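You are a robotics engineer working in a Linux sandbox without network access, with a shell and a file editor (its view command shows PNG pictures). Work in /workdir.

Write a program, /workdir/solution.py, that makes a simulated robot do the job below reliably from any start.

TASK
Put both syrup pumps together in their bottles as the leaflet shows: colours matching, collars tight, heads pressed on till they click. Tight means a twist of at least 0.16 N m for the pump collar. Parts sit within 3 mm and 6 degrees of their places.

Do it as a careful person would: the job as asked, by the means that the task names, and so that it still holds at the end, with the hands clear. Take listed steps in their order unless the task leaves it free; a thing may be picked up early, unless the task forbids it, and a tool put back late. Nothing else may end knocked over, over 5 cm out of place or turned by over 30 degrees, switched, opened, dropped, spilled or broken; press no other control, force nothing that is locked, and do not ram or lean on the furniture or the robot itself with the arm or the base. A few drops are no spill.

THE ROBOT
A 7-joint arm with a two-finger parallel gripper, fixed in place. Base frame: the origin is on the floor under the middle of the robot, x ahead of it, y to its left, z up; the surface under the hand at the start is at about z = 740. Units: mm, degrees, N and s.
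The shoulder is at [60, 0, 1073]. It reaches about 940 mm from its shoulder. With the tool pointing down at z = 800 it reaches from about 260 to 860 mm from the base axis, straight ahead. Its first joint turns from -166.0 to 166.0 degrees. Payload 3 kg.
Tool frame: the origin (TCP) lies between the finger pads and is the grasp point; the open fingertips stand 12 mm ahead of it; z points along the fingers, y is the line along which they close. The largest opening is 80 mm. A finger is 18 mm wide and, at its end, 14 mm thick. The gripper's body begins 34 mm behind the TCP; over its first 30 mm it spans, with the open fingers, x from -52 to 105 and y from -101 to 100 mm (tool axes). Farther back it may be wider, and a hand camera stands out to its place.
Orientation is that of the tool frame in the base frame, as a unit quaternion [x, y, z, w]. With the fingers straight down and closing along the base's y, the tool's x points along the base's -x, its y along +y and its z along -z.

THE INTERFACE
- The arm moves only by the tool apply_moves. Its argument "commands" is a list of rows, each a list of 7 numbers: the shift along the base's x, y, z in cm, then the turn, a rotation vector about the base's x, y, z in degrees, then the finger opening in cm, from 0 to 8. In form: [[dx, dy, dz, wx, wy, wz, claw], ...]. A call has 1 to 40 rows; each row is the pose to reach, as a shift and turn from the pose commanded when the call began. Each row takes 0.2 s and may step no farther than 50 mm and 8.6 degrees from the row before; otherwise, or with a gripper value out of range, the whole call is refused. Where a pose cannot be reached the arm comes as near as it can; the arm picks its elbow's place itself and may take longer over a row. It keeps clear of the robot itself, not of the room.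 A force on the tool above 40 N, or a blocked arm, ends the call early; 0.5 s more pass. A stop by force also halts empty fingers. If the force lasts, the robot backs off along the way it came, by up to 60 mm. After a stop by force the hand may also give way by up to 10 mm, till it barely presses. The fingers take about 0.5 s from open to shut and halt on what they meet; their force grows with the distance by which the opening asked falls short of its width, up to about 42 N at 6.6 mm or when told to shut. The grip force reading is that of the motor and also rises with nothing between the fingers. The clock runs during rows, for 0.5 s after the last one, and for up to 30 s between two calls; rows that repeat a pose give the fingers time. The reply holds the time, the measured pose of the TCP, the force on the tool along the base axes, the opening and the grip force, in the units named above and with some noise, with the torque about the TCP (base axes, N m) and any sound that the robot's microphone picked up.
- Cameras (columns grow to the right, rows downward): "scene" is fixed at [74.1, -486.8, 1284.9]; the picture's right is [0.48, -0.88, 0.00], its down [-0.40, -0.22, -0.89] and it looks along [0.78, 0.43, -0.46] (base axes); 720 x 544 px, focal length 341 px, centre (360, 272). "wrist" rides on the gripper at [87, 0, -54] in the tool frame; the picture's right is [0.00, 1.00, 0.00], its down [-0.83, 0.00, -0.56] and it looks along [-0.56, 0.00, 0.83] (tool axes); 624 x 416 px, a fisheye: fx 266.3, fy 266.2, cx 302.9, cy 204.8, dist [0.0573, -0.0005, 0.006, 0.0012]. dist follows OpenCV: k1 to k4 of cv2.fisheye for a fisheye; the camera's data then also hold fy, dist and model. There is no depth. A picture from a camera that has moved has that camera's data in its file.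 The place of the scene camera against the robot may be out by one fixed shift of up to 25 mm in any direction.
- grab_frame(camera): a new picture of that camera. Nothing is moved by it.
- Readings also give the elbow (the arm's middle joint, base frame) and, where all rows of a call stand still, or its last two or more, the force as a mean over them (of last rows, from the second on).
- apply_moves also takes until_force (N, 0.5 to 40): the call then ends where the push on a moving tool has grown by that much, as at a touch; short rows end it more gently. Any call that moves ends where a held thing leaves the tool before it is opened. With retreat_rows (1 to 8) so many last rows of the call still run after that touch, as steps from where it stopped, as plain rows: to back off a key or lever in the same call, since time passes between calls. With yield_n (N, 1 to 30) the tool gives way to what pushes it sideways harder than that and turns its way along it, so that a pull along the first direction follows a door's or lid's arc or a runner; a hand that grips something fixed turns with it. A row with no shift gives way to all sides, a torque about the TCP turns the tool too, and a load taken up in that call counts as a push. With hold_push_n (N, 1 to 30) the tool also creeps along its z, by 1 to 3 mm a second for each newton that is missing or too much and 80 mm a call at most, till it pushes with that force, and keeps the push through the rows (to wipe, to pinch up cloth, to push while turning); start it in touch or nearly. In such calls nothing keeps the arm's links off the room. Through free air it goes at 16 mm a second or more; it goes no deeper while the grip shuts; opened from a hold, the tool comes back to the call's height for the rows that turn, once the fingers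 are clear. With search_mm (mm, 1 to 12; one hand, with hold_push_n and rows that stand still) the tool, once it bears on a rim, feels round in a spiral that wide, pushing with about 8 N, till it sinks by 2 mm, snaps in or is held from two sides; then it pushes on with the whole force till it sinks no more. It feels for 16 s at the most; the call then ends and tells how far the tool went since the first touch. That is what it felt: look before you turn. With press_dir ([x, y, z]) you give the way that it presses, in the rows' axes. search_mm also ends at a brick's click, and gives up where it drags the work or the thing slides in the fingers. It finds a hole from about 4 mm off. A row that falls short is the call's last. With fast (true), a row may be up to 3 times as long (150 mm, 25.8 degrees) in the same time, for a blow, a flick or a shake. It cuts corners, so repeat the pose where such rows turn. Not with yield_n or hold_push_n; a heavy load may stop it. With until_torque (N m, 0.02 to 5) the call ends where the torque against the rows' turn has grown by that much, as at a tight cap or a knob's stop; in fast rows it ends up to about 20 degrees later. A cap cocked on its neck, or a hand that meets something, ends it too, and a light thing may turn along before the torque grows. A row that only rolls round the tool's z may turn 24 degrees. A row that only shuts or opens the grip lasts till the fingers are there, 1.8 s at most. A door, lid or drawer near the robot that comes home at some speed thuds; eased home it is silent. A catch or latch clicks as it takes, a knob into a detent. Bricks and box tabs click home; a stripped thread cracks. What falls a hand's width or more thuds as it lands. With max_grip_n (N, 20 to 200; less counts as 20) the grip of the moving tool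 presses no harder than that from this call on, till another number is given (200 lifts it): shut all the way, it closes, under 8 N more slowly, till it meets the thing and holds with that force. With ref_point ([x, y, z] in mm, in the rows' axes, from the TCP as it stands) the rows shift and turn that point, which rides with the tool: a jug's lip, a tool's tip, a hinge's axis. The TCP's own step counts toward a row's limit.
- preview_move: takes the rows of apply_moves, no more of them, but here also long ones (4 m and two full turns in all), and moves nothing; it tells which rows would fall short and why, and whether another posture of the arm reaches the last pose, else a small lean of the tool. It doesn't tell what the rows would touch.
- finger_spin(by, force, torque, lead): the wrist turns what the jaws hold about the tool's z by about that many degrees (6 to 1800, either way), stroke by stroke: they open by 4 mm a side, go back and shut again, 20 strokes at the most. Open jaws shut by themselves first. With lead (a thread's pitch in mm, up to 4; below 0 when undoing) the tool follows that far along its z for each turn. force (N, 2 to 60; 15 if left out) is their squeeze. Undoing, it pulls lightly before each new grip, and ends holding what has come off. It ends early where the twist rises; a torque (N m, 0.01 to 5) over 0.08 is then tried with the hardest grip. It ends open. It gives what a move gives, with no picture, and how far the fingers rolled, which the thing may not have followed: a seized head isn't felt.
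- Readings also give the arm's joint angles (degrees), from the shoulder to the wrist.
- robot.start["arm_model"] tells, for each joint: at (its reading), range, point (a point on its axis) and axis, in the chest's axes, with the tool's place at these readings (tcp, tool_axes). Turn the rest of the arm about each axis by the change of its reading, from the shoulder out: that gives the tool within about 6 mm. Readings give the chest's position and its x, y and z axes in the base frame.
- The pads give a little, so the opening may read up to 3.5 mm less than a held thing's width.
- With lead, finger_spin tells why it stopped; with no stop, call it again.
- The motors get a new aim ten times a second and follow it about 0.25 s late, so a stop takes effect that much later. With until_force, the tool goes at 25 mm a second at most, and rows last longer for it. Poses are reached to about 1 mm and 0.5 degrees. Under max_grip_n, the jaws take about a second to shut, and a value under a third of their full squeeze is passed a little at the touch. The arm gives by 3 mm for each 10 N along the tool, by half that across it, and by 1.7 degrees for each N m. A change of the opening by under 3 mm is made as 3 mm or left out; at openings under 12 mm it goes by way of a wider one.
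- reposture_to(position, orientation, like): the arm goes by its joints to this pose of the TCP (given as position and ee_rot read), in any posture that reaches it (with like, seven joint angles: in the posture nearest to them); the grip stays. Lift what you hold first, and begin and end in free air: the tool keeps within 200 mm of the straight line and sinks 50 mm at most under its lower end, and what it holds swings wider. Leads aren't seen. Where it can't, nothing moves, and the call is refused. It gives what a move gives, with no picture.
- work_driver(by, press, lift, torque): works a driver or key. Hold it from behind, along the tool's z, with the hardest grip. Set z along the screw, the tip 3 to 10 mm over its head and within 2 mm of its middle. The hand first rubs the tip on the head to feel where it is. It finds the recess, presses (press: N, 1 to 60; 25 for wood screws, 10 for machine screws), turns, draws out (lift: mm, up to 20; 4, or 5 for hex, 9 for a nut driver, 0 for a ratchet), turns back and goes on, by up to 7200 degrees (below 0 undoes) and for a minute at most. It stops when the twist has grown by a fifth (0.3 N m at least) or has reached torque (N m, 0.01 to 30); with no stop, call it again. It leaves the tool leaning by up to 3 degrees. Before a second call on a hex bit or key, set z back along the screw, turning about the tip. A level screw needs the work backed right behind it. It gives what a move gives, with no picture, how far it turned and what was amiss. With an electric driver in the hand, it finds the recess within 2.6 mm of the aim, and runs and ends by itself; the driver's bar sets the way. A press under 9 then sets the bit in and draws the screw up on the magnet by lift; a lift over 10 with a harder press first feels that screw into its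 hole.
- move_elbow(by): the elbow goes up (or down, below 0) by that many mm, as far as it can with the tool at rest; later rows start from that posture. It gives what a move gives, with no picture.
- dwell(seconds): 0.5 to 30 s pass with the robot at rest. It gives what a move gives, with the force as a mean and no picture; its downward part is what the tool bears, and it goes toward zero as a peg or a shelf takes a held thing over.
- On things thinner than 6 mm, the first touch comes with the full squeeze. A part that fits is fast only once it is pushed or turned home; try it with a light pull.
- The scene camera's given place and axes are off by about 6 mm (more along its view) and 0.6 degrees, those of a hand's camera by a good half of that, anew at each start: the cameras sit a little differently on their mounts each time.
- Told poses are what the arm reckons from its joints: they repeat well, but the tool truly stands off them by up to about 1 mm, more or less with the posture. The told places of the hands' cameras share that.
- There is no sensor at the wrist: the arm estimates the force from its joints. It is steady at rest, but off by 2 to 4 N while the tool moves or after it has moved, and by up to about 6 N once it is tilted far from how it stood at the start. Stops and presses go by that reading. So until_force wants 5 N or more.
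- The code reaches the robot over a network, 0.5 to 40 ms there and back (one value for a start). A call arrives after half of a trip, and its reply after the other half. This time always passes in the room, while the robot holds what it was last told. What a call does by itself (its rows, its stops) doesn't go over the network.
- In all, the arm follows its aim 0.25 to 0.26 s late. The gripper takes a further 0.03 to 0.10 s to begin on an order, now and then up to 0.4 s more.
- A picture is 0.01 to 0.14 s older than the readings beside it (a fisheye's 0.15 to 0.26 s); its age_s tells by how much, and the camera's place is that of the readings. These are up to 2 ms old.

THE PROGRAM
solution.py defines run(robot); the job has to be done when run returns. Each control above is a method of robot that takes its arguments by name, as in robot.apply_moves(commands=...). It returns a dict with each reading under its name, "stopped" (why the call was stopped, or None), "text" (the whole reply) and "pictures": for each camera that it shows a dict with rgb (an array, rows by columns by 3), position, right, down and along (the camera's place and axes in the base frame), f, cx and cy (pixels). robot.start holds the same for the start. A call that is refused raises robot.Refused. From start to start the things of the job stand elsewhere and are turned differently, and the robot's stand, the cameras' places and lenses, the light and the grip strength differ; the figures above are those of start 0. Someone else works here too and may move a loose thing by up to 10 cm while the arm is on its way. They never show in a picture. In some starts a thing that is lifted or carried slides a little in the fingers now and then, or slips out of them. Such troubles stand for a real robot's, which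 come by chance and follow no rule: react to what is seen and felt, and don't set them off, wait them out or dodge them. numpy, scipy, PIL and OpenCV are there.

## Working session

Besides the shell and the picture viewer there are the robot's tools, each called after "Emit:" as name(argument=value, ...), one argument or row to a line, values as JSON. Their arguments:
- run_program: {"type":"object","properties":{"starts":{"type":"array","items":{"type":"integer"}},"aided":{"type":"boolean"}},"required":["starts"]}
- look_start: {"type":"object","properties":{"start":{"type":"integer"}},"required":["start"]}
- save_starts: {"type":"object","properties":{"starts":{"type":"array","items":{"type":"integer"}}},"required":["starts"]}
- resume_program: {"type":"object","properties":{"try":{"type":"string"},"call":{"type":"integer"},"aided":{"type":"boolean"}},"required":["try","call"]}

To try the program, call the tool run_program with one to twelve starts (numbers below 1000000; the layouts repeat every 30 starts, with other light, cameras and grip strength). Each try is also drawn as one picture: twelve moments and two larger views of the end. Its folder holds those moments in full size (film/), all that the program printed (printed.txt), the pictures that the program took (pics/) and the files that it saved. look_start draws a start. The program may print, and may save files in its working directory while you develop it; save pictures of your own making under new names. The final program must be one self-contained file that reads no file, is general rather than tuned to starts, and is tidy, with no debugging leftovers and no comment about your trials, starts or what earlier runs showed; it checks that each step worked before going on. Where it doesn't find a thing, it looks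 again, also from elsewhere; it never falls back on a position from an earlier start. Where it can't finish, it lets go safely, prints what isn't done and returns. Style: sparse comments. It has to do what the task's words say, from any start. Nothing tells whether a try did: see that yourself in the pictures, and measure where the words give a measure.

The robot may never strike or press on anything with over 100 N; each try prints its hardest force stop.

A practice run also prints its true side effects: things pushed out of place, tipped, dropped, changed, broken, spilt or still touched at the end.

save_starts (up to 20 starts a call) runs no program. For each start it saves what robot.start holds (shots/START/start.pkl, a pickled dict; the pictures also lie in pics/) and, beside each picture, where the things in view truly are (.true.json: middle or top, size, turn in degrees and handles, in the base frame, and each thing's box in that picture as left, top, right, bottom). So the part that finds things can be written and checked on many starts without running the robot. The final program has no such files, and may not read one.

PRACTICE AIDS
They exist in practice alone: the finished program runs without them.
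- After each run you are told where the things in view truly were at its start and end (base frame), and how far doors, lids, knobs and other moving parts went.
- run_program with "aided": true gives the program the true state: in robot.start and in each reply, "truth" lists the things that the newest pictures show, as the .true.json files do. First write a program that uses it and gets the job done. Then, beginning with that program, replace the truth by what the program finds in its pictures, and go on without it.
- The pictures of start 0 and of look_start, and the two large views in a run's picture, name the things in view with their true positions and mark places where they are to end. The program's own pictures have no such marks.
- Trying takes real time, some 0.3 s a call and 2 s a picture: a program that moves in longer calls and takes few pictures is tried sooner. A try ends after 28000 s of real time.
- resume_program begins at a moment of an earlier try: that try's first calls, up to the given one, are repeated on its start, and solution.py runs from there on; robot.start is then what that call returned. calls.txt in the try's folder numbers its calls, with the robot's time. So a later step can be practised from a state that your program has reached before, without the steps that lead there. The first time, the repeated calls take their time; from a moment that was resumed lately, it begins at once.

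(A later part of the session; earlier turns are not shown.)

Emit:
run_program(
  starts=[88,89,90,91,92,93,94,95,96,97,98,116],
  aided=false,
)

```text
start 88: the program ran to its end; ended at 602 s after 254 calls; force stops 0; side effects: none; picture: runs/034_start88/film.png
truly, at the start (base frame, mm): syrup stand middle [661.0, 74.0, 803.0], turned -7.0 degrees; pump barrel middle [549.0, -357.0, 760.0], turned 89.0 degrees; pump spring middle [660.0, -165.0, 764.0], turned -29.0 degrees; red plunger middle [770.0, -227.0, 774.0], turned -32.0 degrees; pump barrel middle [547.0, -264.0, 761.0], turned 97.0 degrees; pump spring middle [482.0, -311.0, 764.0], turned 139.0 degrees; green plunger middle [748.0, -173.0, 774.0], turned -170.0 degrees; pump collar middle [670.0, 280.0, 760.0], turned 90.0 degrees; red pump head middle [555.0, 380.0, 756.0], turned 90.0 degrees; pump collar middle [670.0, 380.0, 760.0], turned 90.0 degrees; green pump head middle [555.0, 280.0, 756.0], turned 90.0 degrees; syrup pump leaflet middle [354.0, 40.0, 873.0], turned 90.0 degrees; drying board middle [624.0, -272.0, 782.0], turned 93.0 degrees
truly, at the end (base frame, mm): syrup stand middle [662.0, 75.0, 803.0], turned -7.0 degrees; red plunger middle [601.0, 83.0, 893.0], turned -24.0 degrees; pump collar middle [600.0, 83.0, 871.0], turned 102.0 degrees; red pump head middle [599.0, 69.0, 918.0], turned -8.0 degrees; pump collar middle [723.0, 67.0, 870.0], turned 53.0 degrees; green pump head middle [722.0, 52.0, 918.0], turned -7.0 degrees; pump tray middle [610.0, 330.0, 746.0], turned 90.0 degrees; syrup pump leaflet middle [354.0, 40.0, 873.0], turned 90.0 degrees
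truly, parts that move: snack box right back ear turns from 90 (shut) to 0 (open) degrees: 0 at the start, 0 to 0 on the way, 0 at the end; snack box back wall turns from 90 (shut) to 0 (open) degrees: 0 at the start, 0 to 0 on the way, 0 at the end; snack box left back ear turns from 90 (shut) to 0 (open) degrees: 0 at the start, 0 to 0 on the way, 0 at the end

start 89: the program ran to its end; ended at 694 s after 299 calls; force stops 0; side effects: none; picture: runs/034_start89/film.png
truly, at the start (base frame, mm): syrup stand middle [660.0, 174.0, 803.0], turned -16.0 degrees; pump barrel middle [655.0, -250.0, 754.0], turned 60.0 degrees; pump spring middle [699.0, -152.0, 764.0], turned -158.0 degrees; red plunger middle [787.0, 22.0, 774.0], turned -27.0 degrees; pump barrel middle [604.0, -120.0, 761.0], turned 34.0 degrees; pump spring middle [596.0, -215.0, 764.0], turned -25.0 degrees; green plunger middle [851.0, -145.0, 747.0], turned 65.0 degrees; pump collar middle [720.0, 430.0, 760.0], turned 90.0 degrees; red pump head middle [605.0, 530.0, 756.0], turned 90.0 degrees; pump collar middle [720.0, 530.0, 760.0], turned 90.0 degrees; green pump head middle [605.0, 430.0, 756.0], turned 90.0 degrees; syrup pump leaflet middle [393.0, 176.0, 873.0], turned 91.0 degrees; pump tray middle [660.0, 480.0, 746.0], turned 90.0 degrees
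truly, at the end (base frame, mm): syrup stand middle [660.0, 174.0, 803.0], turned -16.0 degrees; pump collar middle [600.0, 190.0, 871.0], turned 92.0 degrees; red pump head middle [596.0, 176.0, 918.0], turned -17.0 degrees; pump collar middle [719.0, 157.0, 871.0], turned 80.0 degrees; green pump head middle [715.0, 143.0, 917.0], turned -17.0 degrees; syrup pump leaflet middle [393.0, 176.0, 873.0], turned 91.0 degrees; drying board middle [660.0, -100.0, 782.0], turned 90.0 degrees; pump tray middle [660.0, 480.0, 746.0], turned 90.0 degrees

start 90: the program ran to its end; ended at 648 s after 274 calls; force stops 0; side effects: none; picture: runs/034_start90/film.png
truly, at the start (base frame, mm): syrup stand middle [650.0, 58.0, 803.0], turned -21.0 degrees; pump barrel middle [549.0, -368.0, 761.0], turned 116.0 degrees; pump spring middle [632.0, -247.0, 764.0], turned -24.0 degrees; red plunger middle [687.0, -160.0, 774.0], turned 178.0 degrees; pump barrel middle [581.0, -288.0, 761.0], turned -145.0 degrees; pump spring middle [522.0, -228.0, 764.0], turned 158.0 degrees; green plunger middle [766.0, -262.0, 774.0], turned -46.0 degrees; pump collar middle [670.0, 280.0, 760.0], turned 90.0 degrees; red pump head middle [555.0, 380.0, 756.0], turned 90.0 degrees; pump collar middle [670.0, 380.0, 760.0], turned 90.0 degrees; green pump head middle [555.0, 280.0, 756.0], turned 90.0 degrees; syrup pump leaflet middle [336.0, 25.0, 873.0], turned 90.0 degrees
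truly, at the end (base frame, mm): syrup stand middle [650.0, 58.0, 803.0], turned -21.0 degrees; pump collar middle [592.0, 80.0, 870.0], turned 68.0 degrees; red pump head middle [588.0, 67.0, 918.0], turned -21.0 degrees; pump collar middle [708.0, 35.0, 871.0], turned 46.0 degrees; green pump head middle [703.0, 22.0, 917.0], turned -21.0 degrees; syrup pump leaflet middle [336.0, 25.0, 873.0], turned 90.0 degrees; drying board middle [623.0, -261.0, 782.0], turned 89.0 degrees; pump tray middle [610.0, 330.0, 746.0], turned 90.0 degrees

start 91: the program ran to its end; ended at 630 s after 273 calls; force stops 0; side effects: none; picture: runs/034_start91/film.png
truly, at the start (base frame, mm): syrup stand middle [698.0, 214.0, 803.0], turned 170.0 degrees; pump barrel middle [717.0, -203.0, 760.0], turned -117.0 degrees; pump spring middle [502.0, -82.0, 755.0], turned 89.0 degrees; red plunger middle [775.0, -183.0, 774.0], turned 102.0 degrees; pump barrel middle [631.0, -86.0, 761.0], turned 70.0 degrees; pump spring middle [644.0, -149.0, 764.0], turned 179.0 degrees; green plunger middle [786.0, -232.0, 774.0], turned 9.0 degrees; pump collar middle [720.0, 430.0, 760.0], turned 90.0 degrees; red pump head middle [605.0, 530.0, 756.0], turned 90.0 degrees; pump collar middle [720.0, 530.0, 760.0], turned 90.0 degrees; green pump head middle [605.0, 430.0, 756.0], turned 90.0 degrees; syrup pump leaflet middle [388.0, 190.0, 873.0], turned 92.0 degrees
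truly, at the end (base frame, mm): syrup stand middle [698.0, 213.0, 803.0], turned 170.0 degrees; red plunger middle [760.0, 203.0, 893.0], turned 152.0 degrees; pump collar middle [759.0, 203.0, 871.0], turned 67.0 degrees; red pump head middle [762.0, 217.0, 918.0], turned 170.0 degrees; pump collar middle [637.0, 224.0, 870.0], turned 20.0 degrees; green pump head middle [640.0, 239.0, 918.0], turned 169.0 degrees; syrup pump leaflet middle [388.0, 190.0, 873.0], turned 92.0 degrees; pump tray middle [660.0, 480.0, 746.0], turned 90.0 degrees; drying board middle [672.0, -91.0, 782.0], turned 89.0 degrees
truly, parts that move: snack box right back ear turns from 90 (shut) to 0 (open) degrees: 0 at the start, 0 to 0 on the way, 0 at the end; snack box back wall turns from 90 (shut) to 0 (open) degrees: 0 at the start, 0 to 0 on the way, 0 at the end; snack box left back ear turns from 90 (shut) to 0 (open) degrees: 0 at the start, 0 to 0 on the way, 0 at the end

start 92: the program ran to its end; ended at 674 s after 300 calls; force stops 0; side effects: none; picture: runs/034_start92/film.png
truly, at the start (base frame, mm): syrup stand middle [734.0, 134.0, 803.0], turned -173.0 degrees; pump barrel middle [754.0, -28.0, 761.0], turned -144.0 degrees; pump spring middle [576.0, -153.0, 764.0], turned -71.0 degrees; red plunger middle [784.0, -238.0, 774.0], turned 175.0 degrees; pump barrel middle [726.0, -125.0, 764.0], turned 40.0 degrees; pump spring middle [678.0, -204.0, 764.0], turned 74.0 degrees; green plunger middle [838.0, -121.0, 774.0], turned 154.0 degrees; pump collar middle [770.0, 380.0, 760.0], turned 90.0 degrees; red pump head middle [655.0, 480.0, 756.0], turned 90.0 degrees; pump collar middle [770.0, 480.0, 760.0], turned 90.0 degrees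; green pump head middle [655.0, 380.0, 756.0], turned 90.0 degrees; syrup pump leaflet middle [438.0, 154.0, 873.0], turned 91.0 degrees
truly, at the end (base frame, mm): syrup stand middle [734.0, 135.0, 803.0], turned -173.0 degrees; red plunger middle [796.0, 142.0, 893.0], turned -178.0 degrees; pump collar middle [795.0, 142.0, 870.0], turned 82.0 degrees; red pump head middle [794.0, 157.0, 918.0], turned -173.0 degrees; pump collar middle [672.0, 127.0, 870.0], turned 22.0 degrees; green pump head middle [670.0, 141.0, 918.0], turned -173.0 degrees; syrup pump leaflet middle [438.0, 154.0, 873.0], turned 91.0 degrees; drying board middle [710.0, -150.0, 782.0], turned 90.0 degrees; pump tray middle [710.0, 430.0, 746.0], turned 90.0 degrees

start 93: the program ran to its end; ended at 645 s after 279 calls; force stops 0; side effects: none; picture: runs/034_start93/film.png
truly, at the start (base frame, mm): syrup stand middle [654.0, 17.0, 803.0], turned -7.0 degrees; pump barrel middle [515.0, -387.0, 760.0], turned -169.0 degrees; pump spring middle [518.0, -296.0, 764.0], turned -174.0 degrees; red plunger middle [739.0, -344.0, 774.0], turned -134.0 degrees; pump barrel middle [645.0, -249.0, 760.0], turned -135.0 degrees; pump spring middle [596.0, -349.0, 764.0], turned -39.0 degrees; green plunger middle [747.0, -146.0, 774.0], turned 96.0 degrees; pump collar middle [670.0, 280.0, 760.0], turned 90.0 degrees; red pump head middle [555.0, 380.0, 756.0], turned 90.0 degrees; pump collar middle [670.0, 380.0, 760.0], turned 90.0 degrees; green pump head middle [555.0, 280.0, 756.0], turned 90.0 degrees; syrup pump leaflet middle [345.0, 18.0, 873.0], turned 91.0 degrees; pump tray middle [610.0, 330.0, 746.0], turned 90.0 degrees
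truly, at the end (base frame, mm): syrup stand middle [654.0, 18.0, 803.0], turned -7.0 degrees; pump collar middle [592.0, 25.0, 871.0], turned 77.0 degrees; red pump head middle [591.0, 10.0, 918.0], turned -7.0 degrees; pump collar middle [715.0, 10.0, 870.0], turned 38.0 degrees; green pump head middle [713.0, -4.0, 918.0], turned -8.0 degrees; drying board middle [645.0, -254.0, 782.0], turned 95.0 degrees; syrup pump leaflet middle [345.0, 18.0, 873.0], turned 91.0 degrees
truly, parts that move: snack box right back ear turns from 90 (shut) to 0 (open) degrees: 0 at the start, 0 to 0 on the way, 0 at the end; snack box back wall turns from 90 (shut) to 0 (open) degrees: 0 at the start, 0 to 0 on the way, 0 at the end; snack box left back ear turns from 90 (shut) to 0 (open) degrees: 0 at the start, 0 to 0 on the way, 0 at the end

start 94: the program ran to its end; ended at 686 s after 297 calls; force stops 0; side effects: none; picture: runs/034_start94/film.png
truly, at the start (base frame, mm): syrup stand middle [741.0, 105.0, 803.0], turned 166.0 degrees; pump barrel middle [614.0, -172.0, 761.0], turned -6.0 degrees; pump spring middle [553.0, -201.0, 764.0], turned 65.0 degrees; red plunger middle [759.0, -23.0, 747.0], turned 0.0 degrees; pump barrel middle [628.0, -300.0, 761.0], turned -168.0 degrees; pump spring middle [707.0, -144.0, 764.0], turned 10.0 degrees; green plunger middle [846.0, -105.0, 747.0], turned -69.0 degrees; pump collar middle [720.0, 330.0, 760.0], turned 90.0 degrees; red pump head middle [605.0, 430.0, 756.0], turned 90.0 degrees; pump collar middle [720.0, 430.0, 760.0], turned 90.0 degrees; green pump head middle [605.0, 330.0, 756.0], turned 90.0 degrees; syrup pump leaflet middle [389.0, 102.0, 873.0], turned 89.0 degrees
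truly, at the end (base frame, mm): syrup stand middle [741.0, 105.0, 803.0], turned 166.0 degrees; red plunger middle [801.0, 89.0, 893.0], turned 11.0 degrees; pump collar middle [801.0, 90.0, 871.0], turned 51.0 degrees; red pump head middle [805.0, 104.0, 918.0], turned 166.0 degrees; pump collar middle [681.0, 121.0, 871.0], turned 51.0 degrees; green pump head middle [684.0, 136.0, 918.0], turned 166.0 degrees; syrup pump leaflet middle [389.0, 102.0, 873.0], turned 89.0 degrees; pump tray middle [660.0, 380.0, 746.0], turned 90.0 degrees; drying board middle [660.0, -200.0, 782.0], turned 90.0 degrees

start 95: the program ran to its end; ended at 706 s after 316 calls; force stops 0; side effects: none; picture: runs/034_start95/film.png
truly, at the start (base frame, mm): syrup stand middle [725.0, 152.0, 803.0], turned 154.0 degrees; pump barrel middle [513.0, -159.0, 761.0], turned 20.0 degrees; pump spring middle [718.0, -40.0, 764.0], turned 7.0 degrees; red plunger middle [797.0, -219.0, 774.0], turned 56.0 degrees; pump barrel middle [665.0, -318.0, 754.0], turned 123.0 degrees; pump spring middle [577.0, -244.0, 764.0], turned -67.0 degrees; green plunger middle [820.0, -176.0, 765.0], turned 62.0 degrees; pump collar middle [720.0, 380.0, 760.0], turned 90.0 degrees; red pump head middle [605.0, 480.0, 756.0], turned 90.0 degrees; pump collar middle [720.0, 480.0, 760.0], turned 90.0 degrees; green pump head middle [605.0, 380.0, 756.0], turned 90.0 degrees; syrup pump leaflet middle [393.0, 143.0, 873.0], turned 90.0 degrees
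truly, at the end (base frame, mm): syrup stand middle [726.0, 152.0, 803.0], turned 153.0 degrees; red plunger middle [781.0, 125.0, 893.0], turned 109.0 degrees; pump collar middle [781.0, 125.0, 870.0], turned 40.0 degrees; red pump head middle [788.0, 138.0, 918.0], turned 153.0 degrees; pump collar middle [670.0, 180.0, 871.0], turned 65.0 degrees; green pump head middle [676.0, 194.0, 918.0], turned 154.0 degrees; syrup pump leaflet middle [393.0, 143.0, 873.0], turned 90.0 degrees; pump tray middle [660.0, 430.0, 746.0], turned 90.0 degrees; drying board middle [660.0, -150.0, 782.0], turned 90.0 degrees

start 96: the program ran to its end; ended at 844 s after 355 calls; force stops 0; side effects: none; picture: runs/034_start96/film.png
truly, at the start (base frame, mm): syrup stand middle [659.0, 93.0, 803.0], turned -82.0 degrees; pump barrel middle [492.0, -126.0, 754.0], turned 143.0 degrees; pump spring middle [713.0, -273.0, 764.0], turned -163.0 degrees; red plunger middle [916.0, -173.0, 765.0], turned -84.0 degrees; pump barrel middle [541.0, -330.0, 761.0], turned -96.0 degrees; pump spring middle [643.0, -158.0, 764.0], turned -15.0 degrees; green plunger middle [784.0, -267.0, 774.0], turned -73.0 degrees; pump collar middle [720.0, 330.0, 760.0], turned 90.0 degrees; red pump head middle [605.0, 430.0, 756.0], turned 90.0 degrees; pump collar middle [720.0, 430.0, 760.0], turned 90.0 degrees; green pump head middle [605.0, 330.0, 756.0], turned 90.0 degrees; drying board middle [660.0, -200.0, 782.0], turned 90.0 degrees
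truly, at the end (base frame, mm): syrup stand middle [658.0, 93.0, 803.0], turned -83.0 degrees; red plunger middle [651.0, 154.0, 893.0], turned -11.0 degrees; pump collar middle [650.0, 155.0, 871.0], turned 55.0 degrees; red pump head middle [637.0, 152.0, 917.0], turned -83.0 degrees; pump collar middle [666.0, 32.0, 871.0], turned 69.0 degrees; green pump head middle [652.0, 31.0, 918.0], turned -83.0 degrees; syrup pump leaflet middle [386.0, 100.0, 873.0], turned 90.0 degrees; drying board middle [661.0, -198.0, 782.0], turned 90.0 degrees
truly, parts that move: snack box right back ear turns from 90 (shut) to 0 (open) degrees: 0 at the start, 0 to 0 on the way, 0 at the end; snack box back wall turns from 90 (shut) to 0 (open) degrees: 0 at the start, 0 to 0 on the way, 0 at the end; snack box left back ear turns from 90 (shut) to 0 (open) degrees: 0 at the start, 0 to 0 on the way, 0 at the end

start 97: the program ran to its end; ended at 610 s after 258 calls; force stops 0; side effects: none; picture: runs/034_start97/film.png
truly, at the start (base frame, mm): syrup stand middle [562.0, 42.0, 803.0], turned -72.0 degrees; pump barrel middle [662.0, -245.0, 760.0], turned -63.0 degrees; pump spring middle [463.0, -239.0, 764.0], turned -31.0 degrees; red plunger middle [769.0, -171.0, 765.0], turned 38.0 degrees; pump barrel middle [536.0, -388.0, 761.0], turned -38.0 degrees; pump spring middle [620.0, -348.0, 764.0], turned 79.0 degrees; green plunger middle [763.0, -101.0, 765.0], turned -168.0 degrees; pump collar middle [670.0, 280.0, 760.0], turned 90.0 degrees; red pump head middle [555.0, 380.0, 756.0], turned 90.0 degrees; pump collar middle [670.0, 380.0, 760.0], turned 90.0 degrees; green pump head middle [555.0, 280.0, 756.0], turned 90.0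 degrees; syrup pump leaflet middle [335.0, 71.0, 873.0], turned 90.0 degrees; drying board middle [610.0, -250.0, 782.0], turned 90.0 degrees
truly, at the end (base frame, mm): syrup stand middle [562.0, 42.0, 803.0], turned -72.0 degrees; red plunger middle [544.0, 101.0, 893.0], turned 25.0 degrees; pump collar middle [544.0, 101.0, 871.0], turned 110.0 degrees; red pump head middle [530.0, 96.0, 918.0], turned -72.0 degrees; pump collar middle [581.0, -17.0, 870.0], turned 78.0 degrees; green pump head middle [567.0, -22.0, 917.0], turned -72.0 degrees; syrup pump leaflet middle [335.0, 71.0, 873.0], turned 90.0 degrees; drying board middle [610.0, -250.0, 782.0], turned 90.0 degrees

start 98: the program ran to its end; ended at 648 s after 283 calls; force stops 0; side effects: none; picture: runs/034_start98/film.png
truly, at the start (base frame, mm): syrup stand middle [693.0, -38.0, 803.0], turned -175.0 degrees; pump barrel middle [660.0, 378.0, 761.0], turned -10.0 degrees; pump spring middle [715.0, 319.0, 764.0], turned -56.0 degrees; red plunger middle [556.0, 75.0, 747.0], turned -177.0 degrees; pump barrel middle [833.0, 268.0, 762.0], turned 78.0 degrees; green plunger middle [456.0, 302.0, 765.0], turned 166.0 degrees; pump collar middle [630.0, -280.0, 760.0], turned -90.0 degrees; red pump head middle [745.0, -380.0, 756.0], turned -90.0 degrees; pump collar middle [630.0, -380.0, 760.0], turned -90.0 degrees; green pump head middle [745.0, -280.0, 756.0], turned -90.0 degrees
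truly, at the end (base frame, mm): syrup stand middle [693.0, -38.0, 803.0], turned -175.0 degrees; red plunger middle [755.0, -32.0, 893.0], turned -26.0 degrees; pump collar middle [755.0, -32.0, 871.0], turned -65.0 degrees; red pump head middle [754.0, -17.0, 918.0], turned -175.0 degrees; pump collar middle [632.0, -43.0, 871.0], turned -80.0 degrees; green pump head middle [630.0, -29.0, 918.0], turned -175.0 degrees; syrup pump leaflet middle [950.0, -40.0, 873.0], turned -90.0 degrees; pump tray middle [690.0, -330.0, 746.0], turned -90.0 degrees; drying board middle [690.0, 250.0, 782.0], turned -90.0 degrees

start 116: the program ran to its end; ended at 723 s after 306 calls; force stops 0; side effects: none; picture: runs/034_start116/film.png
truly, at the start (base frame, mm): syrup stand middle [654.0, 53.0, 803.0], turned 9.0 degrees; pump barrel middle [661.0, -309.0, 761.0], turned 7.0 degrees; pump spring middle [574.0, -139.0, 764.0], turned -77.0 degrees; red plunger middle [746.0, -280.0, 774.0], turned 103.0 degrees; pump barrel middle [434.0, -205.0, 755.0], turned 81.0 degrees; pump spring middle [617.0, -328.0, 764.0], turned -80.0 degrees; green plunger middle [802.0, -142.0, 765.0], turned 98.0 degrees; pump collar middle [670.0, 330.0, 760.0], turned 90.0 degrees; red pump head middle [555.0, 430.0, 756.0], turned 90.0 degrees; pump collar middle [670.0, 430.0, 760.0], turned 90.0 degrees; green pump head middle [555.0, 330.0, 756.0], turned 90.0 degrees; syrup pump leaflet middle [337.0, 103.0, 873.0], turned 89.0 degrees
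truly, at the end (base frame, mm): syrup stand middle [654.0, 53.0, 803.0], turned 9.0 degrees; red plunger middle [593.0, 43.0, 893.0], turned 167.0 degrees; pump collar middle [592.0, 43.0, 870.0], turned 24.0 degrees; red pump head middle [595.0, 28.0, 918.0], turned 9.0 degrees; pump collar middle [715.0, 63.0, 871.0], turned 60.0 degrees; green pump head middle [716.0, 48.0, 917.0], turned 9.0 degrees; drying board middle [610.0, -200.0, 782.0], turned 90.0 degrees; syrup pump leaflet middle [337.0, 103.0, 873.0], turned 89.0 degrees
```

```bash
cd /workdir && cmp solution.py dev/final_034.py && echo identical && wc -l solution.py && python -m py_compile solution.py && echo compiles && grep -nE "open\(|pickle|imwrite|imread|truth|np\.load|np\.save" solution.py | head; ls runs | tail -15; for d in runs/034_*; do echo "== $d"; tail -n 5 $d/printed.txt; done
```

```text
identical
2025 solution.py
compiles
1135:def wide_open(part):
1167:                  room.hand_gap(pos, rot, wide_open(held), skip=room.stacks[bottle.colour])], 0)
1834:        gaps = self.room.hand_gap(pos + np.outer(heights, UP), np.tile(rot, (len(heights), 1, 1)), wide_open(arm.held))
1915:        self.let_go(wide_open(home))
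1976:            self.let_go(wide_open(part))
032_start7
032_start8
033_start86
034_start116
034_start88
034_start89
034_start90
034_start91
034_start92
034_start93
034_start94
034_start95
034_start96
034_start97
034_start98
== runs/034_start116
== runs/034_start88
== runs/034_start89
== runs/034_start90
== runs/034_start91
== runs/034_start92
== runs/034_start93
== runs/034_start94
== runs/034_start95
== runs/034_start96
== runs/034_start97
== runs/034_start98
```

View /workdir/runs/034_start96/film.png

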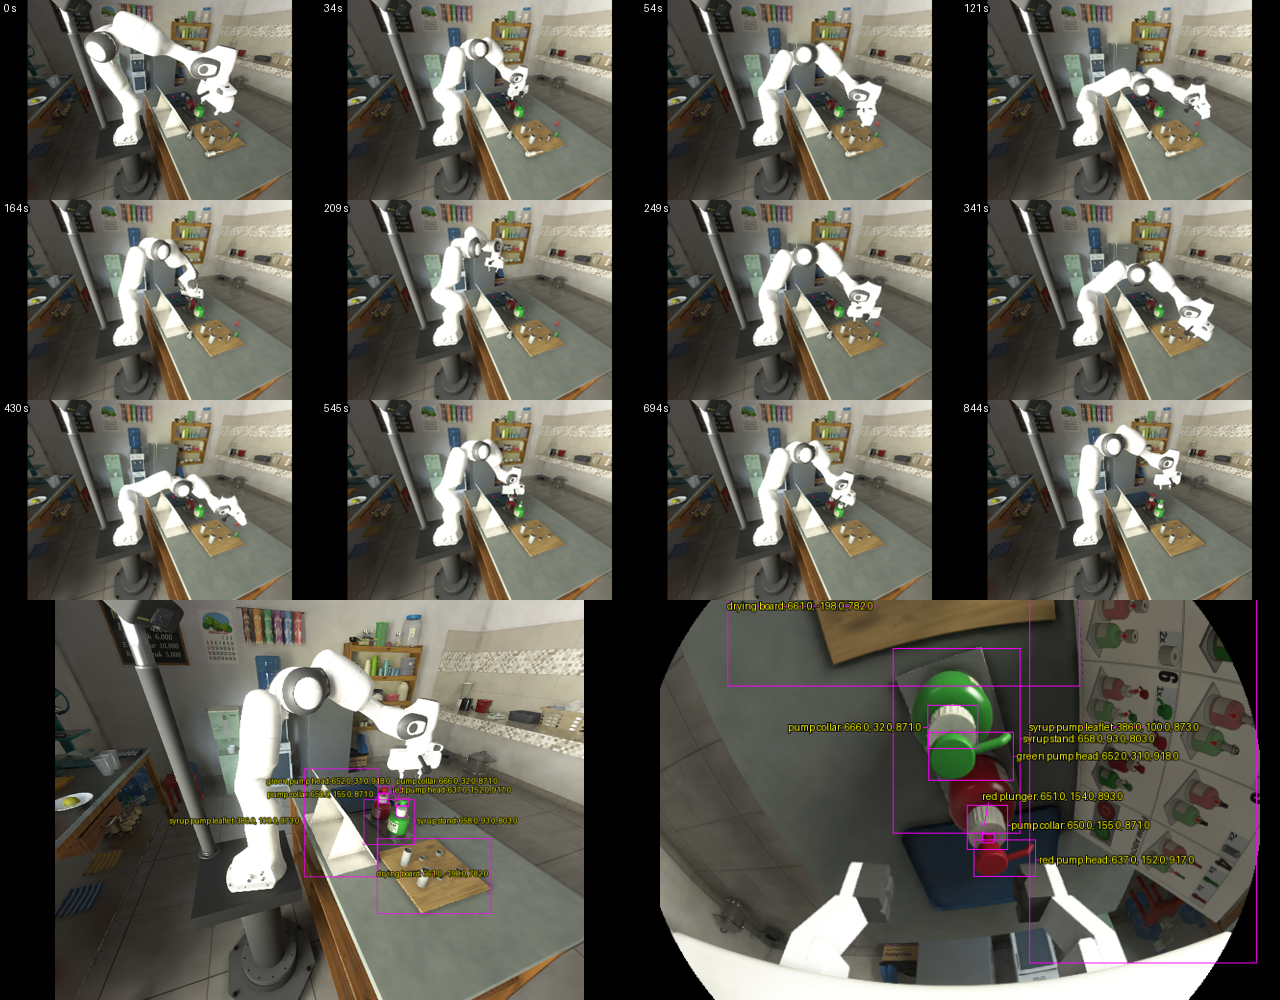

